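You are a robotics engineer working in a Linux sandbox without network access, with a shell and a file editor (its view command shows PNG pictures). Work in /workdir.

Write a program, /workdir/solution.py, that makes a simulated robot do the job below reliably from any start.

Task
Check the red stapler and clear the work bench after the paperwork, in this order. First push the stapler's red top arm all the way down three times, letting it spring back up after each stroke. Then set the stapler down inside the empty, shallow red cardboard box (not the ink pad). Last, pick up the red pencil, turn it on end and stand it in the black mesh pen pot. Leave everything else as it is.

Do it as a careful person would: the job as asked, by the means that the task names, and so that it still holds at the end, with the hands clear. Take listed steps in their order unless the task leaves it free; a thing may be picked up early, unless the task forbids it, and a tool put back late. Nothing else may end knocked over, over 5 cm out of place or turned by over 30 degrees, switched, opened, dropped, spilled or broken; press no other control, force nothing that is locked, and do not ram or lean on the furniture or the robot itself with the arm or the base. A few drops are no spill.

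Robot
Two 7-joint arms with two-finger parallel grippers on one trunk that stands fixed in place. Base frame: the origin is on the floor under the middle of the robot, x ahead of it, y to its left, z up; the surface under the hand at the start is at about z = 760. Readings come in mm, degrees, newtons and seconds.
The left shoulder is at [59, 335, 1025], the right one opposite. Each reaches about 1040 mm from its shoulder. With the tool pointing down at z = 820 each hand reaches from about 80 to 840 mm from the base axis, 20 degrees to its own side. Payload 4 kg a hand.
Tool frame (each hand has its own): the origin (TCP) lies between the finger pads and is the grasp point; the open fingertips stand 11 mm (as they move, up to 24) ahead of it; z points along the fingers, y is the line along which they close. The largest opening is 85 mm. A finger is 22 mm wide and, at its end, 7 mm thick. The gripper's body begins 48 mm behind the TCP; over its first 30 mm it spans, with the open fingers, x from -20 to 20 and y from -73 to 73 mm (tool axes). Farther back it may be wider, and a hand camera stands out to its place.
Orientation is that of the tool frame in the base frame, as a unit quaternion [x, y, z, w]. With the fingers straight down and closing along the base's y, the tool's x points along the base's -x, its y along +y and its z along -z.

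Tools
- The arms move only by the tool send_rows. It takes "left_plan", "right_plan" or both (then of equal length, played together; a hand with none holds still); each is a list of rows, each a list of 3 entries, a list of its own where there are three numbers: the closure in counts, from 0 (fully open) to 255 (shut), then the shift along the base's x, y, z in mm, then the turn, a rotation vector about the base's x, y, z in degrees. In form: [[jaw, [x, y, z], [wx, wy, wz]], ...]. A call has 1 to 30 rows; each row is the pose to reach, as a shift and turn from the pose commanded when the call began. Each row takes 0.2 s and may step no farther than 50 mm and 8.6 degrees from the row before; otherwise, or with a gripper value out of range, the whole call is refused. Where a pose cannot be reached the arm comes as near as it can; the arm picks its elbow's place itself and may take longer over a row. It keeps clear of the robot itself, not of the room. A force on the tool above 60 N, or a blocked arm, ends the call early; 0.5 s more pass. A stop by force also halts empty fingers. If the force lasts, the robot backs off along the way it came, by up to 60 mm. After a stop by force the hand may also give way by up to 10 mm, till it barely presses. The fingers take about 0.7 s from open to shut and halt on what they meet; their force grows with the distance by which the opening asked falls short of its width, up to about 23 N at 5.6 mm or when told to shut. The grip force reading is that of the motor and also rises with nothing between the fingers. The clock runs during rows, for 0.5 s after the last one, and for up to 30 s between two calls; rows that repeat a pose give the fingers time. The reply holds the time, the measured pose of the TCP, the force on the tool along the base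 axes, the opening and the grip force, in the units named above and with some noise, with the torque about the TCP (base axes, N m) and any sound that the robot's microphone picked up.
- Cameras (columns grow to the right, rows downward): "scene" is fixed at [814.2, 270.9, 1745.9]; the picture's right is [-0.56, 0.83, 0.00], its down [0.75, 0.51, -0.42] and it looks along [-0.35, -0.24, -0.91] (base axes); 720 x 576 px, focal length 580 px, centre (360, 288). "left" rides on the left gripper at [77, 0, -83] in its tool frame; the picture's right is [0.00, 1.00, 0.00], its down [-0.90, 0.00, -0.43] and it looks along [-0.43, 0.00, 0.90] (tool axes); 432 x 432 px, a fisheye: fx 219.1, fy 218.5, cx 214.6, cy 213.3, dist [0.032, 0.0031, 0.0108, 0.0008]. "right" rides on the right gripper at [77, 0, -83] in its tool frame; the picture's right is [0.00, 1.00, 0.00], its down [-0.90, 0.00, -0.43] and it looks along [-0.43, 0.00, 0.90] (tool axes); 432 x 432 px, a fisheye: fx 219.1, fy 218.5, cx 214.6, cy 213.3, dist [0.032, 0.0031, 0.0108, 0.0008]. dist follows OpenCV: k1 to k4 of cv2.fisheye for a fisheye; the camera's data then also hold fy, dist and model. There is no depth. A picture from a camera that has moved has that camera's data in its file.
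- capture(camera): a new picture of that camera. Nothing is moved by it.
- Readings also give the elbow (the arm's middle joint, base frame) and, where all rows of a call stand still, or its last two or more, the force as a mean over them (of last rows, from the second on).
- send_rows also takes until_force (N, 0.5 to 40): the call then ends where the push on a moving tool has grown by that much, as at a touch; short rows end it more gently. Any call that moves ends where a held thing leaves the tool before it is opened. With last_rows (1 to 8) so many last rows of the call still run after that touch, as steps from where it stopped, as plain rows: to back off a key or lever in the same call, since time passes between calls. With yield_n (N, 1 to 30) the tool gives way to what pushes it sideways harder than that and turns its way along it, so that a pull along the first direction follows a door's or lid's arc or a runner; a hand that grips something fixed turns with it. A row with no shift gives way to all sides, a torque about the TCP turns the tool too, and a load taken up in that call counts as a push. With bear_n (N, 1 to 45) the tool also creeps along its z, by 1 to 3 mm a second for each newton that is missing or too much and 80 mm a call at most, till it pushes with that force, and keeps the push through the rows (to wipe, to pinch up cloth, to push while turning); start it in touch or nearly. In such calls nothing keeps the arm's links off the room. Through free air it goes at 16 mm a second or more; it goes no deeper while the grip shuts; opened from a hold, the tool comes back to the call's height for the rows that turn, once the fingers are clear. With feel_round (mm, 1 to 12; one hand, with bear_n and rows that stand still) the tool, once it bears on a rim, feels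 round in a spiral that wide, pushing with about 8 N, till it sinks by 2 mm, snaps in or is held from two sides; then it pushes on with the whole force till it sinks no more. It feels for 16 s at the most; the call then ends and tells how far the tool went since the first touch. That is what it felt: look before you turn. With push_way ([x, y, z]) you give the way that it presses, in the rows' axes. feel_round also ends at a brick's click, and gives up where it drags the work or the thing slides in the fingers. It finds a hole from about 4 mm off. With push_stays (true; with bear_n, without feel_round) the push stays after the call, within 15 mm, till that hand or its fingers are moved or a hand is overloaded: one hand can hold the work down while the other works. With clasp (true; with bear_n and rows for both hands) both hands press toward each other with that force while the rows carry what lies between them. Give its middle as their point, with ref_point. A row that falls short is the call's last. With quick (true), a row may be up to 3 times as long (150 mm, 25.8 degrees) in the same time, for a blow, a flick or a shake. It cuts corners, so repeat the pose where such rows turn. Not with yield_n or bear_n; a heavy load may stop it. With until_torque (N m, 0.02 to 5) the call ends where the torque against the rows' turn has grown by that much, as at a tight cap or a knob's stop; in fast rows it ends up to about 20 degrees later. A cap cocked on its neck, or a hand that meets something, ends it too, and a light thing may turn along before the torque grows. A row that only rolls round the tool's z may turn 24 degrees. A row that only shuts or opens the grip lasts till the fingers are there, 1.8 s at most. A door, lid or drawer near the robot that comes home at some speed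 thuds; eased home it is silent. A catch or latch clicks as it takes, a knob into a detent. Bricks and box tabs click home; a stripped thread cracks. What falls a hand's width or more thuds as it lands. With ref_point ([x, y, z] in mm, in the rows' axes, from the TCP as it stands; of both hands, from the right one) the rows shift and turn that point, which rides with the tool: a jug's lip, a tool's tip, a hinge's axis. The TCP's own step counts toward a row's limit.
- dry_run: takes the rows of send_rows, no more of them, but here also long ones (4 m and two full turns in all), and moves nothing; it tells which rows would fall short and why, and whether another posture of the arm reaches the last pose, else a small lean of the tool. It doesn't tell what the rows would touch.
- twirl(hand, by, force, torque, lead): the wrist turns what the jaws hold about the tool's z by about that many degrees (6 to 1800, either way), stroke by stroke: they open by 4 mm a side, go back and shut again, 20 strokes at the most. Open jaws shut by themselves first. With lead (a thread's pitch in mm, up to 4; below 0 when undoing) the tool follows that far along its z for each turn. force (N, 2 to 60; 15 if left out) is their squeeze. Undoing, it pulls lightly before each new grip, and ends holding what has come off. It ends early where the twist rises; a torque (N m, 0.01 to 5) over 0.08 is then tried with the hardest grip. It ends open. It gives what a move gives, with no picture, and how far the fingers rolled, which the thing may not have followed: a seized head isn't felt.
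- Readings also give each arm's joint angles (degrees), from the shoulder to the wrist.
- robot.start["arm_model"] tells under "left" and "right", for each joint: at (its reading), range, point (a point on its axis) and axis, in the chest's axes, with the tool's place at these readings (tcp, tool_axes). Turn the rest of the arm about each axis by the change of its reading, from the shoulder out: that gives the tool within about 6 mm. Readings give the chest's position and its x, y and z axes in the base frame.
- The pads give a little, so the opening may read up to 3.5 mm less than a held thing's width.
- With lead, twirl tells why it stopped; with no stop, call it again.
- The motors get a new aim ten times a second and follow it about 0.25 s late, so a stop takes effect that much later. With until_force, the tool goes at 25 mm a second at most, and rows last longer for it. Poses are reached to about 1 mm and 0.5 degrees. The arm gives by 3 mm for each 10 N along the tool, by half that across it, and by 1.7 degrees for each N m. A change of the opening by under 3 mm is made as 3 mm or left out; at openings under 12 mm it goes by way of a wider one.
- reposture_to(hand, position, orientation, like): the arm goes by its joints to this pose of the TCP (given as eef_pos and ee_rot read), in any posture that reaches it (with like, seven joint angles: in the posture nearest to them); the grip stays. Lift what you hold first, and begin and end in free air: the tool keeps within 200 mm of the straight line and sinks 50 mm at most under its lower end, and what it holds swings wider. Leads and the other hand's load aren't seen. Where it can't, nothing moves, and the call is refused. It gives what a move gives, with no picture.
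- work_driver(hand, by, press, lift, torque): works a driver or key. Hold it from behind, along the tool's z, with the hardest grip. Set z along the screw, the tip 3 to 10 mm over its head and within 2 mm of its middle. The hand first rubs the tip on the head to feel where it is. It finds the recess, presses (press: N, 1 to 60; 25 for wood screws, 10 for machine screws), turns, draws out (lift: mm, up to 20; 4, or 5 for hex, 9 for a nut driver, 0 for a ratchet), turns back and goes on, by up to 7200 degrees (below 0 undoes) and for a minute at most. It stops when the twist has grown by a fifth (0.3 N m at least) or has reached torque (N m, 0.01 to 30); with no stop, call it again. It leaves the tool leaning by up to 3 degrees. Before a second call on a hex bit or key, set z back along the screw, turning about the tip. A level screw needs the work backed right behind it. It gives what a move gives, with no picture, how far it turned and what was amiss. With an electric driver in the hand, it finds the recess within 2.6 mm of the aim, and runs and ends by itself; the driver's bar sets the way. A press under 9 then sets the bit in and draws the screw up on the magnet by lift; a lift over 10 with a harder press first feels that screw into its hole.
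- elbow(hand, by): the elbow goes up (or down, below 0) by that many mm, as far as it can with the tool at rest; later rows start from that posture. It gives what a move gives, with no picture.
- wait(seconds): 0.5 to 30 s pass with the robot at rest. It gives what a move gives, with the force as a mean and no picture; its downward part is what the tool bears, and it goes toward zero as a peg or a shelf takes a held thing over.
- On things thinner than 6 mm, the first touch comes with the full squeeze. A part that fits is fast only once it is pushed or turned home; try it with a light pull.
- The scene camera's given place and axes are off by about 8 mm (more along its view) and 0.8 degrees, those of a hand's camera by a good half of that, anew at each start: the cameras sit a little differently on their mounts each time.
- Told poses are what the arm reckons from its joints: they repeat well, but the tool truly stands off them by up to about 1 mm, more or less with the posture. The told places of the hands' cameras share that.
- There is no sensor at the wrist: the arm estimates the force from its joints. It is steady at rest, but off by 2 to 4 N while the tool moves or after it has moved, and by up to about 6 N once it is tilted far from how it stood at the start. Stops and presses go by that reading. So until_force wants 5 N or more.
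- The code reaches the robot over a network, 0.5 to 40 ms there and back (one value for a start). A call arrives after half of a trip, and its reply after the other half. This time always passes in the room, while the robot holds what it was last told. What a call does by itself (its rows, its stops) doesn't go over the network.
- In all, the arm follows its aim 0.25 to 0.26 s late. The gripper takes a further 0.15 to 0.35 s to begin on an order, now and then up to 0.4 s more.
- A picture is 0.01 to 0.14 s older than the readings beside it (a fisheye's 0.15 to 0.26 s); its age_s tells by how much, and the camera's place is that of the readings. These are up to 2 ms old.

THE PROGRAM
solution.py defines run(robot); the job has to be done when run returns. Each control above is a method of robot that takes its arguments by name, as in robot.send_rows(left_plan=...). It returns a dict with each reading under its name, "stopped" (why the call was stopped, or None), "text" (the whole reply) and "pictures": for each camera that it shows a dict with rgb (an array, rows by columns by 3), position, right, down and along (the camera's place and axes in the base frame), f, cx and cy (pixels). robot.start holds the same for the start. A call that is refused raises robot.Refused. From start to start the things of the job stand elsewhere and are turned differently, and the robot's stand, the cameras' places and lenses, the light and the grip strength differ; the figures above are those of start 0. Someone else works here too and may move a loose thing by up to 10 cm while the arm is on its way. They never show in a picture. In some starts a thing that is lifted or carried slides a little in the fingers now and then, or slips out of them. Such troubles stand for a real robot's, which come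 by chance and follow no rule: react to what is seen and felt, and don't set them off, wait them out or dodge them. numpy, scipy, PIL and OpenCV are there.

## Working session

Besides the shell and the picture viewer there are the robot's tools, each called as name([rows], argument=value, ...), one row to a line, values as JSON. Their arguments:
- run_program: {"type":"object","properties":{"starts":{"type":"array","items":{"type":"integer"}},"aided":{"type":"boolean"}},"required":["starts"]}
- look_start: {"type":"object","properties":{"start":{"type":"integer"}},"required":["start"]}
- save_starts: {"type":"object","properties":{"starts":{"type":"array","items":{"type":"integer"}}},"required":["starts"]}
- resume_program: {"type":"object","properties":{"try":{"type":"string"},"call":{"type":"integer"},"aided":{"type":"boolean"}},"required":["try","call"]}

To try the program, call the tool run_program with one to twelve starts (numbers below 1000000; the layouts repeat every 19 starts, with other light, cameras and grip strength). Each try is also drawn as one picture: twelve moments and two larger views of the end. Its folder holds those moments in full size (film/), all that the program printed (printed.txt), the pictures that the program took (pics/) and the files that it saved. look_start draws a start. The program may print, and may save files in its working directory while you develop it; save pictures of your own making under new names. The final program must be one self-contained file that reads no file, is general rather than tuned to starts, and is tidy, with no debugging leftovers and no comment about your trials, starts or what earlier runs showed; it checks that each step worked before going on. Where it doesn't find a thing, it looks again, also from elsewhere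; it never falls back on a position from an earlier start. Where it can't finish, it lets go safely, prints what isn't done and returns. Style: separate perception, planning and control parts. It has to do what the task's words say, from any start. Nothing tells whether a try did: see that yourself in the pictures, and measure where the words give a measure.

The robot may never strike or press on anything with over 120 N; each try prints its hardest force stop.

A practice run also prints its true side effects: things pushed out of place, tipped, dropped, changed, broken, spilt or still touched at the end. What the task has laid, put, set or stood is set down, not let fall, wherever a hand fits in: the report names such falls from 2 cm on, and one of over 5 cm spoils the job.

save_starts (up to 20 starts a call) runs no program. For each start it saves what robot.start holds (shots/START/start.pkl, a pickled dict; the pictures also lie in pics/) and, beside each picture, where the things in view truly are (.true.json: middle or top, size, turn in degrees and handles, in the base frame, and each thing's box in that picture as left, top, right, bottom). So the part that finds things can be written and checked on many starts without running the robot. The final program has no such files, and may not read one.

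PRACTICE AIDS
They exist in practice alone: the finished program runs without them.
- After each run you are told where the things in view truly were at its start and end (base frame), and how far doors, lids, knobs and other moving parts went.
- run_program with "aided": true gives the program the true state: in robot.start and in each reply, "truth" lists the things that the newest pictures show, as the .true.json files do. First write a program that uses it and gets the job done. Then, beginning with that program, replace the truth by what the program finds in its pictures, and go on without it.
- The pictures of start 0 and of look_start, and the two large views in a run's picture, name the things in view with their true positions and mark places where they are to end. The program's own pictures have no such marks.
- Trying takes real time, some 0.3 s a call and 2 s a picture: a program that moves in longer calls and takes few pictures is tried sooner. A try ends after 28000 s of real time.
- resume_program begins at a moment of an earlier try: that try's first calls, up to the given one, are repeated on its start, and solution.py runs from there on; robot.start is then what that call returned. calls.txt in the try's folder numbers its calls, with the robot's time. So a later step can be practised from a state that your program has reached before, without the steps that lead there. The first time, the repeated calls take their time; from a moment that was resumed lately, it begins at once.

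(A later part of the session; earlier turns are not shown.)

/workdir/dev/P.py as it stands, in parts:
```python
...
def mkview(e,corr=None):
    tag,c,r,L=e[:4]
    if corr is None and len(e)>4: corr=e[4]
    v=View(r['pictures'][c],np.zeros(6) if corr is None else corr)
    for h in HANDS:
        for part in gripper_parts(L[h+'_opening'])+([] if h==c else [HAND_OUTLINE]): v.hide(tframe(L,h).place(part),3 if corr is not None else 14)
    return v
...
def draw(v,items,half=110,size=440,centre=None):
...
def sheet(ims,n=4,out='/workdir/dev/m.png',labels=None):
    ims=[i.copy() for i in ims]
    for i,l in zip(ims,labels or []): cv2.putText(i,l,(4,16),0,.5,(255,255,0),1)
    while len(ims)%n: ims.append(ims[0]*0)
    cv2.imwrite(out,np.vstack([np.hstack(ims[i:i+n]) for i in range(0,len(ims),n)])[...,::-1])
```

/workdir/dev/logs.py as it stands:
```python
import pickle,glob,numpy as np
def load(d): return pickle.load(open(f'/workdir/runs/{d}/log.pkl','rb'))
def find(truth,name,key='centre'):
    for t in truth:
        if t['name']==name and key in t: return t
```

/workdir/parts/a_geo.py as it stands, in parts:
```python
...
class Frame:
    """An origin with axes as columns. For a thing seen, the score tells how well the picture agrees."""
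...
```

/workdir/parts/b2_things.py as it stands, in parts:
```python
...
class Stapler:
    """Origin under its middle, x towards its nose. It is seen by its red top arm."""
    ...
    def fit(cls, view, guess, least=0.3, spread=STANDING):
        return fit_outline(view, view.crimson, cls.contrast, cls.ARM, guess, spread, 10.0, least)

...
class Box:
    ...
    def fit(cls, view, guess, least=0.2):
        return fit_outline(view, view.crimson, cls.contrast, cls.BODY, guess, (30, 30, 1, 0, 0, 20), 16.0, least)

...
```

```bash
cd /workdir && cat dev/wrap.py dev/P.py dev/build.sh dev/sub.py; cat notes.txt | head -30
```

```text
import builtins, inspect, pickle
np.set_printoptions(suppress=True, precision=1, linewidth=200)
_notes = open('notes.txt', 'w')
def note(*a): builtins.print(*a, file=_notes, flush=True)
def print(*a): builtins.print(*a); note('PRINT', *a)
_NAMES = {Stapler: 'stapler', Box: 'red card box', Pencil: 'pencil', Pot: 'pen pot'}
def _where(): return '/'.join([f.function for f in inspect.stack(0) if isinstance(f.frame.f_locals.get('self'), Job)][::-1][2:])
class _Proxy:
    def __init__(s, r): s.r = r; s.start = r.start; s.Refused = r.Refused; s.log = []; s.last = r.start; s.truth = []; s.n = 0; s.job = None
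    def capture(s, camera):
        r = s.r.capture(camera=camera); s.n += 1; s.truth = r.get('truth', [])
        s.log.append((_where(), camera, r, {k: v for k, v in s.last.items() if k not in ('pictures', 'truth', 'text')}, s.job.eyes.corrections.get(camera), dict((k.NAME, (f.position, f.axes)) for k, f in s.job.eyes.things.items())))
        note('#%d pic %d %s %s' % (s.n, len(s.log) - 1, camera, _where())); return r
    def _done(s, h, r, what):
        s.last = r; s.n += 1
        note('#%d %.1f %s %s %s F%s op %.1f q%s %s %s [%s]' % (s.n, r['time'], h[0], what, np.array(r[h + '_eef_pos']), np.array(r[h + '_wrist_force']), r[h + '_opening'], np.array(r[h + '_joint angles']).round().astype(int), (r['stopped'] or '')[:90], r.get('heard', ''), _where().split('/')[-1])); return r
    def send_rows(s, **k):
        h = 'left' if 'left_plan' in k else 'right'
        return s._done(h, s.r.send_rows(**k), '%d%s' % (len(k[h + '_plan']), 'g' if 'until_force' in k else ''))
    def reposture_to(s, **k): return s._done(k['hand'], s.r.reposture_to(**k), 'swing')
def _err(K, f):
    if f is None: return 'none'
    n = _NAMES[K]; out = '%s %.2f at %s yaw %.0f' % (n, f.score, f.position, f.yaw)
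    for t in _P.truth:
        if t['name'] == n and ('centre' in t or K is Pot):
            c = np.array(t.get('centre') or t['top']); y = t.get('yaw', 0) + (180 if K is Stapler else 90 if K is Box else 0)
            d = f.position - c + (6.5 * heading(y) if K is Pencil else 16 * UP if K is Stapler else 0)
            return out + ' ERR %s' % np.array([d @ heading(y), d @ heading(y + 90), d[2] if K in (Stapler, Pencil) else 0, 0 if K is Pot else wrap(f.yaw - y, 180 if K is Box else 360)]) + (' tilt %s' % t['tilt'] if t.get('tilt') else '')
    return out
def _patch(cls, name, show, classmethod_=False):
    f = getattr(cls, name)
    if classmethod_:
        def g(*a, **k):
            r = f(*a, **k); show(r, *a); return r
        setattr(cls, name, staticmethod(g))
    else:
        def g(self, *a, **k):
            r = f(self, *a, **k); show(r, self, *a); return r
        setattr(cls, name, g)
_patch(Eyes, 'keep', lambda r, s, K, f: note('     keep' if r else '     REJECT', K.NAME if f is None else '', _err(K, f)))
_patch(Eyes, 'unmoved', lambda r, s, K, v, d: note('     unmoved', r, _err(K, K.fit(v, s.things[K])), 'was', s.things[K].position))
_patch(Eyes, 'calibrate', lambda r, s, c, *a: note('     calibrate', c, r, s.corrections.get(c)))
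_patch(Stapler, 'fit_held', lambda r, v, g: note('     held', _err(Stapler, r), 'moved', g.local(r.position), 'pitch %.1f' % np.degrees(np.arcsin(r.axes[2, 0]))), True)
_patch(Pencil, 'standing_in', lambda r, *a: note('     standing_in %.2f' % r), True)
_patch(Pot, 'pens_bearing', lambda r, *a: note('     pens %.0f' % r), True)
_patch(Planner, 'choose', lambda r, *a: None if 'relay' in [f.function for f in inspect.stack(0)] else note('     plan', inspect.stack(0)[2].function, r and '%s %.1f' % (r.hand, r.cost)))
_fit = Pencil.fit
def _pfit(v, g, *a, **k):
    r = _fit(v, g, *a, **k)
    if abs(g.axes[2, 0]) > .5: note('     side', _err(Pencil, r), 'moved', g.local(r.position), 'x', g.axes.T @ r.axes[:, 0] * 57)
    return r
Pencil.fit = staticmethod(_pfit)
def run(robot):
    global _P
    _P = _Proxy(robot); _P.job = Job(_P)
    try: _P.job.run()
    finally: pickle.dump(_P.log, open('log.pkl', 'wb'))
import glob,pickle,sys; sys.path.insert(0,'/workdir/dev')
for f in sorted(glob.glob('/workdir/parts/[a-e]*.py')): exec(compile(open(f).read(),f,'exec'))
from logs import load,find
np.set_printoptions(precision=2,suppress=True,linewidth=200)
def tframe(L,h): return Frame(np.array(L[h+'_eef_pos']),Rotation.from_quat(L[h+'_ee_rot']).as_matrix())
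def mkview(e,corr=None):
    tag,c,r,L=e[:4]
    if corr is None and len(e)>4: corr=e[4]
    v=View(r['pictures'][c],np.zeros(6) if corr is None else corr)
    for h in HANDS:
        for part in gripper_parts(L[h+'_opening'])+([] if h==c else [HAND_OUTLINE]): v.hide(tframe(L,h).place(part),3 if corr is not None else 14)
    return v
RUNS=['004_start0']+['005_start%d'%s for s in (1,2,3,4,7,9,10,13)]
KINDS={'stapler':Stapler,'red card box':Box,'pencil':Pencil,'pen pot':Pot}
def err(n,s,t):
    c=np.array(t.get('centre') or t['top']); y=t['yaw']+(180 if n=='stapler' else 90 if n=='red card box' else 0)
    d=(s.position-c+(6.5*heading(y) if n=='pencil' else 0))[:2]
    return np.array([d@heading(y)[:2],d@heading(y+90)[:2],0 if n=='pen pot' else wrap(s.yaw-y,180 if n=='red card box' else 360)])
def draw(v,items,half=110,size=440,centre=None):
    im=v.picture['rgb'].copy(); im[v.clear==0]=im[v.clear==0]*.7+[0,0,50]; k=size/(2*half); pts=[]
    for K,f in items:
        if f is None: continue
        if K is Pencil: pts.append(v.project(f.place(lattice(np.linspace(-80,80,17),(-7,7),(0,)))))
        else:
            W=f.place(K.ARM if K is Stapler else K.BODY); a,b,sh=v.outline(W,70); pts.append(v.project(W[a]*(1-sh)+W[b]*sh))
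    c=np.array(centre if centre is not None else np.clip(pts[0].mean(0),half,np.array(im.shape[1::-1])-half) if pts else (216,216),float)
    im=cv2.warpAffine(im,np.array([[k,0,size/2-k*c[0]],[0,k,size/2-k*c[1]]]),(size,size),flags=cv2.INTER_CUBIC)
    for P in pts:
        for q in P: cv2.circle(im,tuple(np.clip((q-c)*k+size/2,-99,2000).round().astype(int).tolist()),1,(0,255,0),-1)
    return im
def sheet(ims,n=4,out='/workdir/dev/m.png',labels=None):
    ims=[i.copy() for i in ims]
    for i,l in zip(ims,labels or []): cv2.putText(i,l,(4,16),0,.5,(255,255,0),1)
    while len(ims)%n: ims.append(ims[0]*0)
    cv2.imwrite(out,np.vstack([np.hstack(ims[i:i+n]) for i in range(0,len(ims),n)])[...,::-1])
#!/bin/bash
# usage: build.sh extra files...
cd /workdir; cat parts/[a-e]*.py "$@" > solution.py && python -c "import runpy; runpy.run_path('solution.py')['run']; print('ok')" && (python -m pyflakes solution.py 2>/dev/null; true)
def sub(p,*pairs):
    p='/workdir/parts/'+p if not p.startswith('/') else p
    s=open(p).read()
    for a,b in zip(pairs[::2],pairs[1::2]):
        assert s.count(a)==1,(p,a,s.count(a))
        s=s.replace(a,b)
    open(p,'w').write(s)
```

View /workdir/start0/pics/000_scene.png

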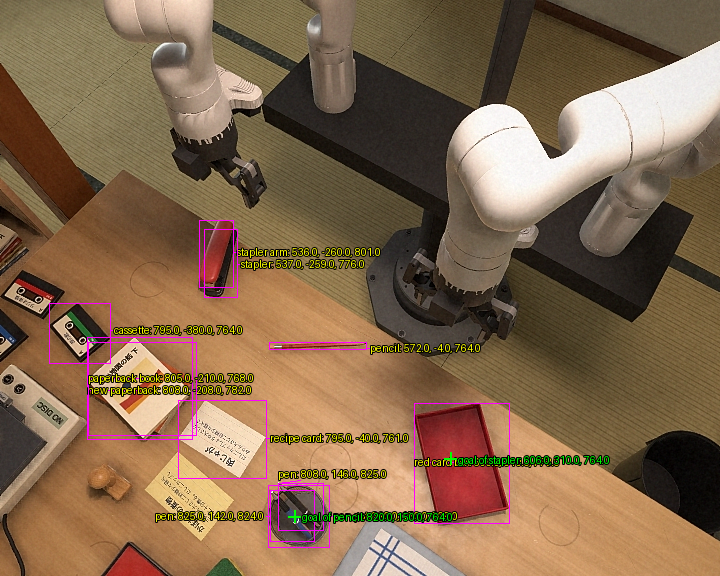

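```bash
cd /workdir && cut -c1-170 runs/008_start0/notes.txt | sed 's/q\[[^]]*\]//' | grep -v "push_home\|press_stapler\]" | awk 'NR>60' | grep -v "^#[0-9]* [0-9.]* [lr] .*\[park\]" | head -190
```

```text
     plan reach right 0.4
#67 pic 12 scene box_stapler/locate
     keep  stapler 0.91 at [ 537.9 -259.3  760. ] yaw 28 ERR [ 0.7 -0.6  0.   0.6]
     keep  red card box 0.96 at [607.4 309.  760.3] yaw 45 ERR [ 0.3 -1.7  0.  -0.3]
     keep  pen pot 0.89 at [820.  148.5 760. ] yaw 0 ERR [1.5 0.  0.  0. ]
     keep  pencil 0.95 at [576.2  -9.8 764. ] yaw 126 ERR [-0.7  0.   0.   0.2]
     plan move_stapler right 0.9
#68 106.6 r 12 [ 537.9 -259.8  899.6] F[-1.7  0.1  1.8] op 85.1    [approach]
#69 pic 13 right box_stapler/move_stapler/pick_stapler/approach
     keep  stapler 0.84 at [ 537.6 -259.8  760. ] yaw 27 ERR [ 0.2 -0.9  0.  -0. ]
     plan move_stapler right 0.5
#70 108.3 r 2 [ 537.9 -259.9  899.7] F[-1.6  0.1  1.8] op 61.9    [pick_stapler]
#71 109.7 r 4 [ 537.2 -260.1  852.5] F[-1.6  0.   1.6] op 61.9    [pick_stapler]
#72 112.9 r 5g [ 537.2 -260.3  785.5] F[-1.7  2.   1.3] op 61.9    [pick_stapler]
#73 pic 14 right box_stapler/move_stapler/pick_stapler/confirm
     unmoved False stapler 0.52 at [ 537.5 -260.3  760. ] yaw 28 ERR [-0.1 -1.4  0.   1.1] was [ 537.6 -259.8  760. ]
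PRINT Trying to set the stapler in the box: the stapler is not where it was.
     plan reach right 0.4
#77 pic 15 scene box_stapler/locate
     keep  stapler 0.91 at [ 537.9 -259.4  760. ] yaw 28 ERR [ 0.6 -0.7  0.   0.7]
     keep  red card box 0.96 at [607.4 309.  760.3] yaw 45 ERR [ 0.3 -1.7  0.  -0.3]
     keep  pen pot 0.89 at [820.  148.5 760. ] yaw 0 ERR [1.5 0.  0.  0. ]
     keep  pencil 0.95 at [576.2  -9.8 764. ] yaw 126 ERR [-0.7  0.   0.   0.4]
     plan move_stapler right 0.9
#78 126.5 r 12 [ 537.4 -259.7  899.6] F[-0.1  2.5  0.5] op 85.1    [approach]
#79 pic 16 right box_stapler/move_stapler/pick_stapler/approach
     keep  stapler 0.88 at [ 537.4 -259.5  760. ] yaw 27 ERR [ 0.1 -0.6  0.   0. ]
     plan move_stapler right 0.5
#80 128.1 r 2 [ 537.4 -259.7  899.7] F[-0.1  2.5  0.5] op 61.9    [pick_stapler]
#81 129.4 r 4 [ 537.4 -259.9  852.6] F[-1.   1.4  1.2] op 61.9    [pick_stapler]
#82 132.7 r 5g [ 537.4 -259.2  785.5] F[-1.6  1.7  1.4] op 61.9    [pick_stapler]
#83 pic 17 right box_stapler/move_stapler/pick_stapler/confirm
     unmoved False stapler 0.59 at [ 537.6 -260.9  760. ] yaw 29 ERR [-0.3 -2.   0.   1.6] was [ 537.4 -259.5  760. ]
PRINT Trying to set the stapler in the box: the stapler is not where it was.
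     plan reach right 0.4
#87 pic 18 scene box_stapler/locate
     keep  stapler 0.91 at [ 537.8 -259.3  760. ] yaw 28 ERR [ 0.5 -0.6  0.   0.6]
     keep  red card box 0.96 at [607.4 309.  760.3] yaw 45 ERR [ 0.3 -1.7  0.  -0.3]
     keep  pen pot 0.89 at [820.  148.5 760. ] yaw 0 ERR [1.5 0.  0.  0. ]
     keep  pencil 0.95 at [576.2  -9.8 764. ] yaw 126 ERR [-0.7  0.   0.   0.2]
     plan move_stapler right 0.9
#88 146.3 r 12 [ 537.2 -259.   899.6] F[0.1 0.6 0.3] op 85.1    [approach]
#89 pic 19 right box_stapler/move_stapler/pick_stapler/approach
     keep  stapler 0.89 at [ 537.5 -259.6  760. ] yaw 27 ERR [ 0.2 -0.8  0.   0. ]
     plan move_stapler right 0.5
#90 147.8 r 2 [ 537.2 -259.1  899.7] F[0.1 0.7 0.2] op 61.9    [pick_stapler]
#91 149.2 r 4 [ 537.6 -259.4  853.3] F[0.  0.9 1.1] op 61.9    [pick_stapler]
#92 152.4 r 5g [ 537.6 -260.2  784.7] F[-0.4  0.4  1.6] op 61.9    [pick_stapler]
#93 pic 20 right box_stapler/move_stapler/pick_stapler/confirm
     unmoved False stapler 0.57 at [ 536.5 -259.2  760. ] yaw 26 ERR [-0.5  0.   0.  -0.7] was [ 537.5 -259.6  760. ]
PRINT Trying to set the stapler in the box: the stapler is not where it was.
     plan reach right 0.4
#97 pic 21 scene box_stapler/locate
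     keep  stapler 0.93 at [ 537.7 -259.3  760. ] yaw 28 ERR [ 0.5 -0.6  0.   0.5]
     keep  red card box 0.96 at [607.4 309.1 760.3] yaw 45 ERR [ 0.3 -1.7  0.  -0.3]
     keep  pen pot 0.89 at [820.  148.5 760. ] yaw 0 ERR [1.5 0.  0.  0. ]
     keep  pencil 0.96 at [576.1  -9.9 764. ] yaw 126 ERR [-0.7  0.2  0.   0.3]
     plan move_stapler right 0.9
#98 166.1 r 12 [ 537.9 -259.5  899.4] F[-0.5  1.1  0.7] op 85.1    [approach]
#99 pic 22 right box_stapler/move_stapler/pick_stapler/approach
     keep  stapler 0.88 at [ 537.5 -259.6  760. ] yaw 27 ERR [ 0.2 -0.8  0.  -0. ]
     plan move_stapler right 0.5
#100 167.7 r 2 [ 537.9 -259.6  899.6] F[-0.6  1.1  0.7] op 61.9    [pick_stapler]
#101 169.0 r 4 [ 537.4 -259.3  852.9] F[-2.1  0.9  2.9] op 61.9    [pick_stapler]
#102 172.2 r 5g [ 537.2 -259.5  784.9] F[-0.2  1.7 -0.4] op 61.9    [pick_stapler]
#103 pic 23 right box_stapler/move_stapler/pick_stapler/confirm
     unmoved True stapler 0.61 at [ 537.2 -260.4  760. ] yaw 28 ERR [-0.5 -1.3  0.   1.3] was [ 537.5 -259.6  760. ]
#104 173.8 r 2 [ 537.  -259.4  785.2] F[-0.1  1.8 -0.3] op 38.1    [pick_stapler]
#105 175.3 r 5 [ 537.9 -259.6  823.5] F[-1.3  2.2  0.8] op 36.1    [pick_stapler]
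#106 pic 24 right box_stapler/move_stapler/pick_stapler/view_held_stapler
     held stapler 0.98 at [ 538.7 -258.8  757.4] yaw 25 ERR [-0.1  0.3 -2.6 -0.9] moved [  0.9   0.  -41.1] pitch 0.6
     plan carry_stapler right 0.4
#107 178.2 r 11 [568.1 -66.5 846.5] F[-0.6 -0.8 -2.4] op 36.1    [move_stapler]
#108 180.7 r 10 [589.9  75.3 863.9] F[-0.9  2.3 -2.7] op 36.1    [move_stapler]
#109 pic 25 right box_stapler/move_stapler/view_held_stapler
     held stapler 0.96 at [588.7  75.4 795.9] yaw 135 ERR [-0.2  0.6 -4.1 -1. ] tilt 1 moved [ 0.3  0.6 -1.9] pitch 0.2
     plan carry_stapler right 0.0
#110 181.9 r 3 [590.9  74.8 866.3] F[-0.4  1.2 -2.7] op 36.1    [move_stapler]
#111 184.6 r 4g [592.1  74.6 823.6] F[0.2 0.8 0.4] op 35.6  stopped in row 4 (right hand): the force on the tool changed by as much as was a
#112 pic 26 right box_stapler/move_stapler/view_held_stapler
     held stapler 0.96 at [590.9  75.2 755.8] yaw 135 ERR [-0.5  0.6 -4.2 -0.6] moved [ 0.5 -0.4  0.2] pitch 0.8
#113 186.0 r 2 [591.2  75.1 823.7] F[0.4 0.9 1.7] op 58.5    [let_go]
#114 188.5 r 10 [590.8  75.1 938.5] F[-2.   1.2  0. ] op 58.5    [move_stapler]
     plan reach right 1.3
#117 pic 27 scene box_stapler/locate
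     keep  stapler 0.89 at [590.2  74.9 760. ] yaw 136 ERR [-0.2  1.4  0.  -0.1]
     keep  red card box 0.96 at [607.4 309.1 760.3] yaw 45 ERR [ 0.3 -1.7  0.  -0.4]
     keep  pen pot 0.89 at [820.1 148.5 760. ] yaw 0 ERR [1.5 0.1 0.  0. ]
     keep  pencil 0.95 at [576.3  -9.8 764. ] yaw 126 ERR [-0.7 -0.1  0.   0.5]
     plan move_stapler left 0.8
#118 198.4 l 14 [590.2  75.4 899.9] F[ 0.1  1.8 -1.4] op 85.1    [approach]
#119 pic 28 left box_stapler/move_stapler/pick_stapler/approach
     keep  stapler 0.93 at [590.9  74.4 760. ] yaw 136 ERR [-1.   1.2  0.  -0. ]
     plan move_stapler left 0.4
#120 200.0 l 2 [590.2  75.4 900.1] F[ 0.   1.7 -1.5] op 62.4    [pick_stapler]
#121 201.3 l 4 [590.5  73.8 852.9] F[ 0.5 -0.2  0. ] op 62.4    [pick_stapler]
#122 204.5 l 5g [590.7  74.  784.4] F[-0.7  1.3  1.3] op 62.4    [pick_stapler]
#123 pic 29 left box_stapler/move_stapler/pick_stapler/confirm
     unmoved True stapler 0.75 at [589.3  74.9 760. ] yaw 137 ERR [0.4 2.  0.  0.6] was [590.9  74.4 760. ]
#124 206.1 l 2 [590.5  74.2 784.8] F[0.5 2.  0.1] op 38.1    [pick_stapler]
#125 207.6 l 5 [590.8  74.3 823.4] F[ 1.2  0.2 -3.2] op 38.1    [pick_stapler]
#126 pic 30 left box_stapler/move_stapler/pick_stapler/view_held_stapler
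     held stapler 0.85 at [588.4  75.2 796.9] yaw 137 ERR [ 1.3  1.  -2.1  0.5] moved [ 2.4  1.1 -1.5] pitch 0.8
     plan carry_stapler left 0.3
#127 211.7 l 17 [608.5 310.9 824.3] F[-0.8 -0.1 -3. ] op 38.1    [move_stapler]
#128 pic 31 left box_stapler/move_stapler/view_held_stapler
     held stapler 0.80 at [607.8 309.7 798.8] yaw -136 ERR [ 0.4  0.1 -0.2 -0.1] tilt 1 moved [-0.7 -0.6  1. ] pitch -1.2
     keep  red card box 0.98 at [605.9 308.9 757.3] yaw 45 ERR [-0.8 -0.7  0.  -0.3]
     plan carry_stapler left 0.0
#129 213.0 l 3 [606.2 310.6 823.5] F[ 0.2 -0.1 -2.5] op 38.1    [move_stapler]
#130 215.3 l 4g [606.6 310.4 789. ] F[ 0.1 -0.2 -1.9] op 38.1  stopped in row 4 (left hand): the force on the tool changed by as much as was
#131 pic 32 left box_stapler/move_stapler/view_held_stapler
     held stapler 0.82 at [605.2 307.9 765.8] yaw -135 ERR [2.  1.  1.8 0.2] moved [0.8 0.3 2.3] pitch 1.9
     keep  red card box 0.97 at [606.4 309.  757.6] yaw 45 ERR [-0.4 -1.1  0.  -0.3]
#132 216.7 l 2 [606.7 310.4 789.1] F[ 0.1 -0.2  0.4] op 60.5    [let_go]
#133 219.3 l 10 [606.4 310.7 903.9] F[-0.5 -0.9 -1.4] op 60.5    [move_stapler]
#134 pic 33 left box_stapler
     keep  stapler 0.84 at [607.7 310.6 765.6] yaw -135 ERR [-1.6  0.8  1.6 -0. ]
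     keep  red card box 0.96 at [606.2 309.3 756.1] yaw 45 ERR [-0.4 -0.7  0.  -0.4]
     plan reach left 0.7
#138 pic 34 scene pot_pencil/locate
     REJECT  stapler 0.47 at [619.7 317.1 760. ] yaw -133 ERR [-14.7   4.7  -4.    1.9]
     keep  red card box 0.96 at [607.7 309.1 760.3] yaw 45 ERR [ 0.6 -1.8  0.  -0.3]
     keep  pen pot 0.89 at [820.  148.5 760. ] yaw 0 ERR [1.5 0.  0.  0. ]
     keep  pencil 0.95 at [576.1  -9.9 764. ] yaw 126 ERR [-0.7  0.2  0.   0.3]
     plan view_pot left 0.4
#139 230.8 l 15 [816.8 152.3 992.1] F[-2.   2.  -2.5] op 85.1    [look_into_pot]
#140 pic 35 left pot_pencil/look_into_pot
     plan reach left 0.2
     keep  pen pot 0.87 at [820.6 148.2 760. ] yaw 0 ERR [1.8 0.6 0.  0. ]
     pens 50
#142 pic 36 scene pot_pencil/locate
     REJECT  stapler 0.47 at [615.4 316.8 760. ] yaw 40 ERR [-11.5   1.8  -4.  174.5]
     keep  red card box 0.96 at [607.7 309.1 760.3] yaw 45 ERR [ 0.5 -1.8  0.  -0.3]
     keep  pen pot 0.89 at [820.  148.5 760. ] yaw 0 ERR [1.5 0.  0.  0. ]
     keep  pencil 0.95 at [576.1  -9.9 764. ] yaw 126 ERR [-0.7  0.2  0.   0.3]
     plan move_pencil right 3.0
#143 238.3 r 11 [ 508.  -161.4  992.3] F[-0.9  0.4 -0.5] op 85.1    [approach]
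#144 241.1 r 11 [575.5 -10.3 894.6] F[-0.9  0.1  1.5] op 85.1    [approach]
#145 pic 37 right pot_pencil/pick_pencil/approach
     keep  pencil 0.92 at [575.2 -10.1 764. ] yaw 126 ERR [-0.3  1.   0.  -0.3]
     plan move_pencil right 2.0
#146 243.4 r 2 [575.6 -10.3 894.5] F[-1.  0.  2.] op 32.5    [pick_pencil]
#147 244.7 r 4 [608.9 -56.6 856.1] F[-1.4 -0.2  2.6] op 32.5    [pick_pencil]
#148 248.6 r 6g [609.3 -56.2 785.3] F[-0.6  0.1  2.7] op 32.5  stopped in row 6 (right hand): the force on the tool changed by as much as wa
#149 249.3 r 1 [609.3 -56.1 786.3] F[-0.5 -0.4  1.9] op 32.5    [pick_pencil]
#150 pic 38 right pot_pencil/pick_pencil/confirm
     unmoved True pencil 0.92 at [575.1  -7.7 764. ] yaw 126 ERR [ 1.7 -0.3  0.   0.1] was [575.2 -10.1 764. ]
#151 250.9 r 2 [608.7 -57.4 786.4] F[0.1 0.7 1.6] op 7.6    [pick_pencil]
#152 252.1 r 3 [609.4 -57.1 831.9] F[-1.3  0.5 -0.5] op 7.6    [pick_pencil]
     plan carry_pencil right 1.9
#153 255.5 r 14 [608.7 -57.1 876.9] F[-0.6  0.5 -0.9] op 7.6    [pot_pencil]
#154 258.8 r 14 [693.4  62.1 955.7] F[-3.1  3.2 -0.1] op 7.6    [pot_pencil]
#155 262.1 r 14 [ 799.2  162.9 1077.7] F[-1.8  3.   0.9] op 7.6    [pot_pencil]
     plan watch_pot left 3.2
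#156 266.0 l 16 [ 539.3  331.2 1031.2] F[-0.3  0.3  0.8] op 85.1    [pot_pencil]
#157 269.8 l 16 [ 658.9  271.6 1006.7] F[-1.5  2.6 -2.1] op 85.1    [pot_pencil]
#158 pic 39 left pot_pencil/aim_pencil
     keep  pen pot 0.86 at [819.8 148.7 760. ] yaw 0 ERR [ 1.3 -0.2  0.   0. ]
     side pencil 0.99 at [ 815.5  173.2 1016.5] yaw -149 ERR [5.  0.5 4.5 3.9] tilt 86 moved [ 2. -2.  0.] x [57.   0.4 -0. ]
     plan insert_pencil right 2.9
#159 271.2 r 4 [ 797.6  161.4 1079.4] F[-0.8  3.   1.7] op 7.6    [aim_pencil]
#160 275.7 r 7g [797.4 161.3 978.7] F[-2.2  2.5  2. ] op 7.6    [lower_pencil]
#161 pic 40 left pot_pencil/lower_pencil
     keep  pen pot 0.79 at [820.  148.6 760. ] yaw 0 ERR [1.4 0.  0.  0. ]
#162 279.4 r 6g [797.8 161.6 915.5] F[-1.8  3.   4. ] op 7.6  stopped in row 6 (right hand): the force on the tool changed by as much as was
#163 pic 41 left pot_pencil/lower_pencil
     keep  pen pot 0.89 at [819.7 148.6 760. ] yaw 0 ERR [ 1.4 -0.3  0.   0. ]
#164 280.7 r 2 [797.8 161.7 915.4] F[-1.9  3.   3.3] op 30.0    [let_go]
#165 282.9 r 8 [725.2 116.1 944.1] F[-1.6  3.7  0.4] op 30.0    [pot_pencil]
     plan reach left 2.7
     plan reach None
     plan view_pot left 0.4
#171 303.1 l 15 [815.4 151.7 991.9] F[-2.8  1.7 -0.3] op 85.1    [look_into_pot]
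#172 pic 42 left pot_pencil/look_into_pot
     plan reach left 0.2
     keep  pen pot 0.86 at [820.6 148.6 760. ] yaw 0 ERR [1.4 0.6 0.  0. ]
     standing_in 0.56
PRINT Trying to stand the pencil in the pot: the pencil is not seen in the pot.
#174 pic 43 scene pot_pencil/locate
     REJECT  stapler 0.46 at [598.6 300.8 760. ] yaw 37 ERR [ 11.7   1.3  -4.  172.4]
     keep  red card box 0.96 at [607.6 309.1 760.2] yaw 45 ERR [ 0.5 -1.8  0.  -0.3]
     keep  pen pot 0.86 at [819.9 148.5 760. ] yaw 0 ERR [ 1.5 -0.1  0.   0. ]
     REJECT  pencil 0.38 at [ 796.9 -210.   764. ] yaw 175 ERR [ 88.1 368.8 -73.  -12.3] tilt 58
     plan view_pot left 0.4
#175 311.2 l 15 [815.5 152.4 991.9] F[-1.9  2.3 -2.1] op 85.1    [look_into_pot]
#176 pic 44 left pot_pencil/look_into_pot
     plan reach left 0.2
     keep  pen pot 0.85 at [820.5 148.6 760. ] yaw 0 ERR [1.4 0.5 0.  0. ]
     standing_in 0.77
```

```bash
cd /workdir && for s in 1 5 8; do echo "=== $s"; cut -c1-150 runs/008_start$s/notes.txt | sed 's/q\[[^]]*\]//' | grep -n "held\|op 3[4-9]\|PRINT\|unmoved\|side\|standing_in\|lower_pencil" | head -70; done
```

```text
=== 1
50:     unmoved True stapler 0.88 at [ 697.3 -230.8  760. ] yaw 107 ERR [ 0.4  0.6  0.  -0.7] was [ 697.2 -230.6  760. ]
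63:     unmoved True stapler 0.94 at [ 699.1 -230.6  760. ] yaw 106 ERR [ 0.7  0.7  0.  -0.8] was [ 697.2 -230.6  760. ]
76:     unmoved True stapler 0.88 at [ 701.8 -230.7  760. ] yaw 106 ERR [ 0.6  1.1  0.  -0.1] was [ 697.2 -230.6  760. ]
106:     unmoved True stapler 0.67 at [ 706.  -230.7  760. ] yaw 107 ERR [-0.  -1.1  0.   0.6] was [ 704.  -230.7  760. ]
107:#75 116.2 r 2 [ 704.5 -230.1  785.4] F[ 0.7 -0.5  0.7] op 38.0    [pick_stapler]
108:#76 117.8 r 5 [ 705.8 -230.   826. ] F[ 1.5 -0.7  3.4] op 36.3    [pick_stapler]
109:#77 pic 15 right box_stapler/move_stapler/pick_stapler/view_held_stapler
110:     held stapler 0.98 at [ 706.3 -228.8  757. ] yaw 104 ERR [ 0.4  0.6 -3.  -0.1] tilt 1 moved [  1.   -0.4 -44.1] pitch 0.2
112:#78 119.8 r 16 [651.1 -89.7 841.9] F[-0.5  1.3  2.4] op 0.0  stopped in row 7 (right hand): the held thing left the tool; the c
113:PRINT Trying to set the stapler in the box: stopped in row 7 (right hand): the held thing left the tool; the commanded pose is now the measured one.
132:     unmoved True stapler 0.86 at [ 669.5 -152.6  760. ] yaw 104 ERR [ 0.5  0.4  0.  -0.2] was [ 669.3 -153.8  760. ]
133:#89 140.8 l 2 [ 669.4 -153.5  787.1] F[-2.5  1.6  2.7] op 39.6    [pick_stapler]
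134:#90 142.3 l 5 [ 669.2 -153.3  825.2] F[-3.  -0.8 -2.2] op 39.6    [pick_stapler]
135:#91 pic 19 left box_stapler/move_stapler/pick_stapler/view_held_stapler
136:     held stapler 0.96 at [ 668.3 -153.2  794.2] yaw 104 ERR [-1.   0.9 -3.8 -0.2] moved [ 0.4  0.8 -3.5] pitch -0.2
138:#92 145.1 l 11 [670.1 107.6 828.6] F[ 0.8 -0.1  2.1] op 35.6    [move_stapler]
139:#93 147.7 l 10 [668.1 295.4 829.8] F[-1.  -1.   2.5] op 35.6    [move_stapler]
140:#94 pic 20 left box_stapler/move_stapler/view_held_stapler
141:     held stapler 0.95 at [670.6 285.4 768. ] yaw 105 ERR [ 1.5  0.  -1.   0.2] tilt 2 moved [-10.4  -0.6 -30.8] pitch 5.8
144:PRINT Trying to set the stapler in the box: the box is not under the hand.
145:#95 150.5 l 11 [670.8  61.9 829.1] F[-1.5  2.3  3.4] op 35.6    [clear_hands]
146:#96 153.2 l 11 [ 670.  -153.9  828. ] F[-3.1  2.   7.7] op 35.6    [clear_hands]
147:#97 154.3 l 4g [ 669.7 -153.9  824.5] F[-2.5  2.   4.3] op 35.6  stopped in row 1 (left hand): the force on the tool cha
167:     unmoved True stapler 0.84 at [ 672.9 -170.   760.8] yaw 104 ERR [-1.9  0.6 -3.2 -0.2] tilt 4 was [ 672.1 -168.9  760.7]
168:#109 177.9 r 2 [ 672.  -166.7  785.8] F[0.8 1.3 1.6] op 38.0    [pick_stapler]
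169:#110 180.0 r 5 [ 672.  -166.8  825.3] F[0.8 0.3 3.5] op 36.1    [pick_stapler]
170:#111 pic 24 right box_stapler/move_stapler/pick_stapler/view_held_stapler
171:     held stapler 0.98 at [ 673.6 -172.9  761.2] yaw 102 ERR [-0.8  0.6 -2.8  0.3] tilt 3 moved [ -1.3  -0.4 -39.4] pitch -2.8
173:#112 182.5 r 11 [589.1  28.3 861. ] F[0.6 1.  1.9] op 22.3  stopped in row 11 (right hand): the held thing left the tool; the c
174:PRINT Trying to set the stapler in the box: stopped in row 11 (right hand): the held thing left the tool; the commanded pose is now the measured one.
196:     unmoved True stapler 0.65 at [590.3  19.2 760. ] yaw 93 ERR [1.2 2.7 0.  1.9] was [592.5  16.9 760. ]
197:#126 209.4 l 2 [592.9  17.5 784.8] F[-1.8  0.8  2.1] op 38.0    [pick_stapler]
198:#127 211.0 l 5 [592.7  16.9 823.2] F[-1.  -1.9 -4.3] op 38.0    [pick_stapler]
199:#128 pic 28 left box_stapler/move_stapler/pick_stapler/view_held_stapler
200:     held stapler 0.94 at [592.1  20.  797.4] yaw 91 ERR [ 2.   0.9 -0.6  0.4] moved [ 3.1  0.6 -0.8] pitch 2.3
202:#129 215.6 l 20 [675.2 442.2 823.7] F[-1.8  0.4 -1. ] op 38.0    [move_stapler]
203:#130 pic 29 left box_stapler/move_stapler/view_held_stapler
204:     held stapler 0.80 at [674.6 444.4 799.8] yaw 91 ERR [1.4 0.4 0.8 0.3] tilt 2 moved [0.1 0.  2. ] pitch 0.1
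207:#131 216.8 l 3 [676.2 442.7 821.8] F[-1.3 -0.1 -2.6] op 38.0    [move_stapler]
208:#132 219.0 l 4g [676.8 442.4 790.8] F[-1.2  0.6 -1.6] op 38.0  stopped in row 4 (left hand): the force on the tool chang
209:#133 pic 30 left box_stapler/move_stapler/view_held_stapler
210:     held stapler 0.75 at [676.4 443.4 765.5] yaw 91 ERR [ 0.4  0.6 -0.5  0.1] tilt 2 moved [-1.2 -0.5 -1.4] pitch -1.4
249:     unmoved True pencil 0.90 at [ 644.7 -202.6  764. ] yaw -156 ERR [-2.3 -0.9  0.   0.2] was [ 643.  -203.7  764. ]
262:     side pencil 0.83 at [ 897.5  160.1 1004.1] yaw 27 ERR [  6.1   1.8  -7.9 -14.6] tilt 86 moved [-0.  -1.7 -0. ] x [57.  -1.2  0. ]
265:#163 284.9 r 7g [879.2 146.6 961.7] F[-1.8  0.5  1.9] op 6.9    [lower_pencil]
266:#164 pic 38 left pot_pencil/lower_pencil
269:#166 pic 39 left pot_pencil/lower_pencil
287:     standing_in 0.65
288:PRINT The job is done.
=== 5
50:     unmoved True stapler 0.89 at [703.9  43.9 760. ] yaw 179 ERR [2.1 1.1 0.  0.4] was [706.1  43.9 760. ]
63:     unmoved True stapler 0.88 at [704.4  43.6 760. ] yaw 179 ERR [2.5 1.5 0.  0.5] was [706.1  43.9 760. ]
76:     unmoved True stapler 0.89 at [705.3  43.4 760. ] yaw 180 ERR [1.7 0.7 0.  0.5] was [706.1  43.9 760. ]
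106:     unmoved True stapler 0.67 at [706.9  43.  760. ] yaw 179 ERR [1.1 1.  0.  0.2] was [708.1  43.4 760. ]
107:#75 118.0 l 2 [708.   43.1 786.6] F[-2.6 -1.9  1. ] op 38.0    [pick_stapler]
108:#76 119.5 l 5 [708.   43.3 824.6] F[-0.6 -0.4 -2.9] op 38.0    [pick_stapler]
109:#77 pic 15 left box_stapler/move_stapler/pick_stapler/view_held_stapler
110:     held stapler 0.98 at [707.2  42.8 794.3] yaw 179 ERR [ 0.8  1.2 -3.7  0.4] moved [ 0.8  0.7 -3.8] pitch 0.6
112:#78 123.0 l 14 [626.5 281.8 828.6] F[-0.7 -1.6 -1. ] op 38.0    [move_stapler]
113:#79 pic 16 left box_stapler/move_stapler/view_held_stapler
114:     held stapler 0.86 at [627.1 281.6 800. ] yaw -110 ERR [ 0.4  0.3 -2.   0.5] tilt 1 moved [-0.4 -0.1  1.7] pitch -1.6
117:#80 124.2 l 3 [626.2 284.2 826.9] F[-0.2 -0.1 -2.1] op 38.0    [move_stapler]
118:#81 126.5 l 4g [626.6 284.1 790.7] F[0.2 1.3 0. ] op 38.0  stopped in row 4 (left hand): the force on the tool changed b
119:#82 pic 17 left box_stapler/move_stapler/view_held_stapler
120:     held stapler 0.88 at [626.7 282.3 764.7] yaw -109 ERR [ 1.4  1.2  0.7 -0.2] moved [0.9 0.1 2.6] pitch 2.3
159:     unmoved True pencil 0.94 at [587.2 -78.2 764. ] yaw 116 ERR [-5.9  0.2  0.   0.4] was [585.1 -74.8 764. ]
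170:     side pencil 0.92 at [ 858.8  169.  1004.6] yaw 32 ERR [ 5.  -0.4 -7.4  6.5] tilt 86 moved [1.  0.8 0. ] x [57.   0.4  0. ]
173:#110 182.2 r 7g [849.2 157.1 961.3] F[-0.5  1.5 -0.3] op 6.8    [lower_pencil]
174:#111 pic 25 left pot_pencil/lower_pencil
177:#113 pic 26 left pot_pencil/lower_pencil
194:     standing_in 0.98
195:PRINT The job is done.
=== 8
50:     unmoved True stapler 0.90 at [ 606.1 -128.3  760. ] yaw 140 ERR [ 0.5  0.8  0.  -1.3] was [ 606.  -127.5  760. ]
62:     unmoved True stapler 0.91 at [ 606.5 -128.6  760. ] yaw 139 ERR [ 0.   0.8  0.  -1.7] was [ 606.  -127.5  760. ]
74:     unmoved True stapler 0.84 at [ 607.2 -127.9  760. ] yaw 140 ERR [ 0.7  0.4  0.  -1.1] was [ 606.  -127.5  760. ]
103:     unmoved True stapler 0.89 at [ 609.3 -128.7  760. ] yaw 141 ERR [0.1 1.  0.  0.6] was [ 609.9 -128.8  760. ]
104:#72 111.5 l 2 [ 610.  -129.   786.9] F[ 2.6 -1.5  1.6] op 38.0    [pick_stapler]
105:#73 113.0 l 5 [ 609.9 -129.3  824.3] F[-0.7 -3.8  1.2] op 38.0    [pick_stapler]
106:#74 pic 15 left box_stapler/move_stapler/pick_stapler/view_held_stapler
107:     held stapler 0.98 at [ 607.9 -128.5  796.3] yaw 140 ERR [ 1.2  0.3 -1.7 -0.8] moved [ 1.9  0.7 -1.5] pitch 2.2
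109:#75 115.9 l 11 [611.9  70.2 826.3] F[-0.2 -5.2 -1.3] op 38.0    [move_stapler]
110:#76 118.6 l 11 [614.9 235.1 825.2] F[ 2.5 -3.6 -0.9] op 38.0    [move_stapler]
111:#77 pic 16 left box_stapler/move_stapler/view_held_stapler
112:     held stapler 0.90 at [615.6 234.4 799. ] yaw -104 ERR [0.4 0.8 1.  0.5] tilt 2 moved [-0.5  0.2  1.9] pitch -0.5
115:#78 119.8 l 3 [614.3 234.2 824.8] F[ 2.  -2.5 -0.8] op 38.0    [move_stapler]
116:#79 122.1 l 4g [614.4 233.7 790.9] F[ 2.4 -2.8  0.3] op 38.0  stopped in row 4 (left hand): the force on the tool change
117:#80 pic 17 left box_stapler/move_stapler/view_held_stapler
118:     held stapler 0.82 at [614.9 232.  766.2] yaw -105 ERR [ 0.7  1.1  2.2 -0.1] moved [0.8 0.1 1.5] pitch 3.1
157:     unmoved True pencil 0.95 at [ 713.4 -260.8  764. ] yaw 101 ERR [-5.6 -0.1  0.  -0.1] was [ 712.8 -256.9  764. ]
168:     side pencil 0.82 at [ 850.2  158.9 1003.8] yaw 35 ERR [ 7.1  0.7 -9.2  4.8] tilt 86 moved [-1.  -2.1 -0. ] x [57.  -0.6  0. ]
171:#108 180.4 r 7g [830.9 148.1 962.4] F[-1.4  1.2 -0.7] op 6.5    [lower_pencil]
172:#109 pic 25 left pot_pencil/lower_pencil
175:#111 pic 26 left pot_pencil/lower_pencil
193:     standing_in 0.85
194:PRINT The job is done.
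```

```bash
cd /workdir && ls runs/005_start1 runs/007_start0 runs/004_start0; for r in 007_start0 007_start5 007_start8 007_start12; do echo "=== $r"; cut -c1-150 runs/$r/notes.txt | sed 's/q\[[^]]*\]//' | grep "held\|op 3[4-9]\|PRINT" | head -24; done
```

```text
runs/004_start0:
calls.txt
film
film.png
log.pkl
pics
printed.txt
solution.py

runs/005_start1:
calls.txt
film
film.png
log.pkl
notes.txt
pics
printed.txt
solution.py

runs/007_start0:
calls.txt
film
film.png
log.pkl
pics
printed.txt
solution.py
=== 007_start0
=== 007_start5
=== 007_start8
=== 007_start12cut: runs/007_start0/notes.txt: No such file or directory
cut: runs/007_start5/notes.txt: No such file or directory
cut: runs/007_start8/notes.txt: No such file or directory
cut: runs/007_start12/notes.txt: No such file or directory
```

```bash
cd /workdir && for r in 004_start0 005_start1 005_start2 005_start3 005_start4 005_start7 005_start9 005_start10 005_start13; do echo "=== $r"; cut -c1-190 runs/$r/printed.txt | grep -i "op[a-z ]* *3[4-9]\|slip\|left the" | head -12; done; head -30 runs/005_start1/calls.txt | cut -c1-200
```

```text
=== 004_start0
   in hand stapler [ 0.5  0.1 14.3] tilt 0 yaw 179.8 op 34.7 t 39.6
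41.7 carry right STOP stopped in row 1 (right hand): the held thing left the tool; the commanded pose is now the measured one [-8.160e+01 -3.177e+02  6.500e+00  2.770e+01  2.000e-01] [24.2, 
   in hand stapler [-0.   0.1 14.4] tilt 0 yaw -179.8 op 34.7 t 54.9
   in hand stapler [-1.  -0.3 14.4] tilt 0 yaw -179.8 op 34.7 t 56.0
   in hand stapler [ 0.9 -0.6 16.4] tilt 4 yaw 180.0 op 34.7 t 60.2
   in hand stapler [  0.3  -0.5 -22. ] tilt 4 yaw 179.9 op 34.7 t 62.8
   in hand stapler [ 0.7  0.2 14.5] tilt 0 yaw 0.0 op 34.7 t 80.0
   in hand stapler [ 0.7  0.5 14.6] tilt 0 yaw 0.0 op 34.7 t 81.2
   in hand stapler [-2.2  0.5 17. ] tilt 5 yaw -0.0 op 34.7 t 84.4
   in hand stapler [ -1.2   0.2 -19.9] tilt 5 yaw -0.1 op 34.7 t 86.9
=== 005_start1
=== 005_start2
=== 005_start3
=== 005_start4
=== 005_start7
=== 005_start9
=== 005_start10
=== 005_start13
1 3.3 s send_rows
2 6.4 s send_rows
3 6.4 s capture
4 9.4 s send_rows
5 9.5 s capture
6 12.1 s send_rows
7 12.1 s capture
8 17.4 s send_rows
9 20.4 s send_rows
10 20.4 s capture
11 23.5 s send_rows
12 23.5 s capture
13 26.2 s send_rows
14 26.2 s capture
15 30.9 s send_rows
16 31.0 s capture
17 34.7 s send_rows
18 34.8 s capture
19 36.3 s send_rows
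20 38.2 s send_rows
21 40.2 s send_rows
22 40.2 s capture
23 41.3 s send_rows
24 41.3 s capture
25 45.3 s send_rows
26 45.4 s capture
27 48.2 s send_rows
28 49.5 s send_rows
29 51.4 s send_rows
30 52.7 s send_rows
```

```bash
cd /workdir && for r in 005_start1 005_start2 005_start3 005_start4 005_start7 005_start9 005_start10 005_start13; do echo "=== $r"; cut -c1-150 runs/$r/notes.txt | grep -i "in hand stapler\|left the" | head -12; done; cat runs/007_start0/printed.txt | head -20 | cut -c1-200
```

```text
=== 005_start1
   in hand stapler [-0.1  0.7 10. ] tilt 0 yaw -179.7 op 37.5 t 40.2
   in hand stapler [-0.5  0.6  9.5] tilt 0 yaw -179.8 op 37.5 t 41.3
   in hand stapler [-0.3  0.5 10.1] tilt 0 yaw 179.9 op 37.5 t 45.3
   in hand stapler [ -0.6   0.6 -35. ] tilt 0 yaw -180.0 op 37.5 t 48.2
   in hand stapler [68.7  7.9 15.4] tilt 2 yaw -8.0 op 29.7 t 64.2
   in hand stapler [69.4  8.1 14.2] tilt 2 yaw -8.0 op 29.9 t 65.5
   in hand stapler [69.3  8.9 13.6] tilt 2 yaw -7.7 op 29.9 t 69.7
   in hand stapler [70.4  9.2 -0. ] tilt 2 yaw -7.7 op 29.9 t 71.1
   in hand stapler [-0.7 -0.2 10.3] tilt 14 yaw 179.9 op 38.0 t 88.5
   in hand stapler [-0.2 -0.4 10.4] tilt 14 yaw 179.9 op 38.0 t 89.6
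   in hand stapler [-0.8 -0.2 10.4] tilt 14 yaw 179.0 op 38.0 t 91.0
   in hand stapler [ -1.4   0.  -40.7] tilt 14 yaw 179.0 op 34.7 t 93.9
=== 005_start2
   in hand stapler [ 0.6 -0.1  8.9] tilt 0 yaw 0.0 op 38.1 t 39.4
   in hand stapler [ 1.1 -0.1  8.9] tilt 0 yaw 0.0 op 38.1 t 40.7
   in hand stapler [-0. -0.  9.] tilt 0 yaw -0.1 op 38.1 t 43.7
   in hand stapler [  0.3   0.  -36.3] tilt 0 yaw -0.2 op 38.1 t 46.4
   in hand stapler [-43.3  -1.8  14.3] tilt 0 yaw -2.7 op 34.8 t 63.1
   in hand stapler [-43.8  -0.6  14.7] tilt 1 yaw -1.6 op 34.5 t 64.3
   in hand stapler [-43.3  -1.3  14.9] tilt 1 yaw -1.7 op 34.5 t 67.1
   in hand stapler [-43.2  -2.   -1. ] tilt 1 yaw -1.6 op 34.5 t 68.8
   in hand stapler [-0.2 -0.3  9.2] tilt 11 yaw 1.1 op 38.1 t 84.4
   in hand stapler [-0.6 -0.4  8.7] tilt 11 yaw 1.1 op 38.1 t 85.6
   in hand stapler [-0.3  0.2  8.9] tilt 11 yaw 1.1 op 38.1 t 86.8
   in hand stapler [ -0.5   0.3 -35.5] tilt 11 yaw 1.1 op 38.1 t 89.5
=== 005_start3
   in hand stapler [-95.  -33.6   8. ] tilt 0 yaw -10.9 op 0.0 t 38.4
   in hand stapler [-94.9 -33.6  53.6] tilt 0 yaw -10.9 op 0.0 t 39.7
   in hand stapler [-1.9  0.4  8.7] tilt 0 yaw -179.9 op 38.1 t 56.7
   in hand stapler [-2.1  0.3  8.4] tilt 0 yaw 180.0 op 38.1 t 58.0
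   in hand stapler [-2.8  0.2  8.5] tilt 0 yaw -180.0 op 38.1 t 61.2
   in hand stapler [  7.8  -0.2 -31.1] tilt 0 yaw -179.9 op 38.1 t 63.8
=== 005_start4
   in hand stapler [ 9.3 -0.7 15.6] tilt 0 yaw -180.0 op 34.7 t 37.5
   in hand stapler [ 8.8 -0.3 15.2] tilt 0 yaw -180.0 op 34.7 t 38.7
   in hand stapler [ 7.2 -0.7 15.5] tilt 0 yaw 179.5 op 34.7 t 43.1
   in hand stapler [  6.6  -0.  -22.3] tilt 0 yaw 179.5 op 34.7 t 45.7
   in hand stapler [0.3 0.2 9.1] tilt 0 yaw 179.8 op 38.0 t 62.3
   in hand stapler [-0.2  0.3  9.3] tilt 0 yaw 179.9 op 38.0 t 63.6
   in hand stapler [-0.1 -0.6  9. ] tilt 0 yaw 179.8 op 38.0 t 64.4
   in hand stapler [ -0.3  -0.5 -35.9] tilt 0 yaw 179.9 op 38.0 t 67.2
   in hand stapler [ 0.  -0.4  9.9] tilt 0 yaw -179.7 op 38.0 t 82.4
   in hand stapler [ 2.3 -0.6 54.4] tilt 1 yaw 177.5 op 36.8 t 83.6
   in hand stapler [ 2.1  0.2 54.6] tilt 0 yaw 178.9 op 36.1 t 84.4
   in hand stapler [ 2.2 -0.2 54.5] tilt 0 yaw 178.9 op 36.1 t 85.4
=== 005_start7
   in hand stapler [-0.7  0.4  8.8] tilt 0 yaw -0.0 op 38.1 t 36.9
   in hand stapler [-0.4 -0.2  9.2] tilt 0 yaw -0.1 op 38.1 t 38.3
   in hand stapler [-1.1  1.   8.7] tilt 0 yaw 0.2 op 38.1 t 44.0
   in hand stapler [ -1.    1.4 -32. ] tilt 0 yaw 0.2 op 38.1 t 46.6
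=== 005_start9
   in hand stapler [ 0.4 -0.1  8.6] tilt 0 yaw 179.8 op 37.9 t 39.0
   in hand stapler [0.3 0.3 8.6] tilt 0 yaw 179.8 op 37.9 t 40.3
   in hand stapler [ 0.7 -0.4  8.4] tilt 1 yaw -179.9 op 37.9 t 44.1
   in hand stapler [  0.7   0.3 -36.2] tilt 1 yaw -179.8 op 37.9 t 46.9
   in hand stapler [-74.4  -9.2  11.4] tilt 0 yaw -8.8 op 36.4 t 62.5
   in hand stapler [-74.6  -9.9  30.8] tilt 17 yaw -10.3 op 35.5 t 63.7
64.8 carry left STOP stopped in row 3 (left hand): the held thing left the tool; the commanded pose is now the measured one [  -8.2 -199.3   -1.5  -47
   in hand stapler [-73.9 -44.7  52.7] tilt 0 yaw -33.3 op 0.0 t 64.8
   in hand stapler [ 1.  -0.2  8.5] tilt 0 yaw -179.9 op 37.9 t 81.2
   in hand stapler [ 0.9 -0.4  8.4] tilt 0 yaw -179.9 op 37.9 t 82.7
   in hand stapler [ 1.1 -0.3  8.5] tilt 0 yaw -180.0 op 37.9 t 86.3
   in hand stapler [  1.3  -0.8 -32.7] tilt 0 yaw -179.9 op 37.9 t 88.8
=== 005_start10
   in hand stapler [-69.5  45.5   8.8] tilt 0 yaw -130.9 op 0.0 t 37.7
   in hand stapler [-68.8  45.1  54.3] tilt 0 yaw -130.4 op 0.0 t 39.0
   in hand stapler [-0.1  0.9  9. ] tilt 0 yaw 0.1 op 37.9 t 56.7
   in hand stapler [ 0.1  0.6 15.7] tilt 1 yaw 0.1 op 35.2 t 58.8
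   in hand stapler [ 0.2  0.4 15.5] tilt 1 yaw 0.1 op 35.2 t 62.3
   in hand stapler [  1.1   1.  -18.8] tilt 1 yaw 0.2 op 36.0 t 64.8
97.1 pcarry right STOP stopped in row 12 (right hand): the held thing left the tool; the commanded pose is now the measured one [-216.8 -297.2 -131.6 
=== 005_start13
   in hand stapler [-0.3  0.4  9. ] tilt 0 yaw 179.8 op 38.1 t 41.8
   in hand stapler [-0.1  0.1  8.7] tilt 0 yaw 179.9 op 38.1 t 43.1
   in hand stapler [-0.1 -0.3  8.9] tilt 0 yaw 179.5 op 38.1 t 46.9
   in hand stapler [ -0.2   0.1 -36.1] tilt 0 yaw 179.5 op 38.1 t 49.7
   in hand stapler [ 0.3 -0.5  9.1] tilt 0 yaw -179.9 op 38.1 t 65.3
   in hand stapler [-0.4 -0.5  8.9] tilt 0 yaw -179.8 op 38.1 t 66.4
   in hand stapler [-0.2 -0.9  9.3] tilt 0 yaw -179.9 op 38.1 t 67.2
   in hand stapler [ -0.2  -0.6 -36. ] tilt 0 yaw -179.9 op 38.1 t 69.9
   in hand stapler [-0.8 -0.4  8.1] tilt 0 yaw 179.8 op 38.1 t 85.1
   in hand stapler [-1.1 -0.4  7.9] tilt 0 yaw 179.9 op 38.1 t 86.4
   in hand stapler [-0.3 -0.3  8.3] tilt 0 yaw -179.8 op 38.1 t 87.3
   in hand stapler [ -0.3  -0.8 -37.8] tilt 0 yaw -179.8 op 38.1 t 90.2
```

```bash
cd /workdir && cat dev/logs.py; cat > dev/t13.py <<'EOF'
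from P import *
ims=[];lab=[]
for s in (0,1,5,8):
    L=pickle.load(open(f'/workdir/runs/008_start{s}/log.pkl','rb'))
    for i,e in enumerate(L):
        if e[0].endswith('pick_stapler/confirm'):
            v=mkview(e); p,a=e[5]['stapler']; g=Frame(p,a); f=Stapler.fit(v,g)
            ims.append(draw(v,[(Stapler,f)],216,432,(216,216))); lab.append('%d/%d %s %.2f'%(s,i,e[1],f.score))
sheet(ims,4,labels=lab)
EOF
cd dev && python t13.py
```

```text
import pickle,glob,numpy as np
def load(d): return pickle.load(open(f'/workdir/runs/{d}/log.pkl','rb'))
def find(truth,name,key='centre'):
    for t in truth:
        if t['name']==name and key in t: return t
```

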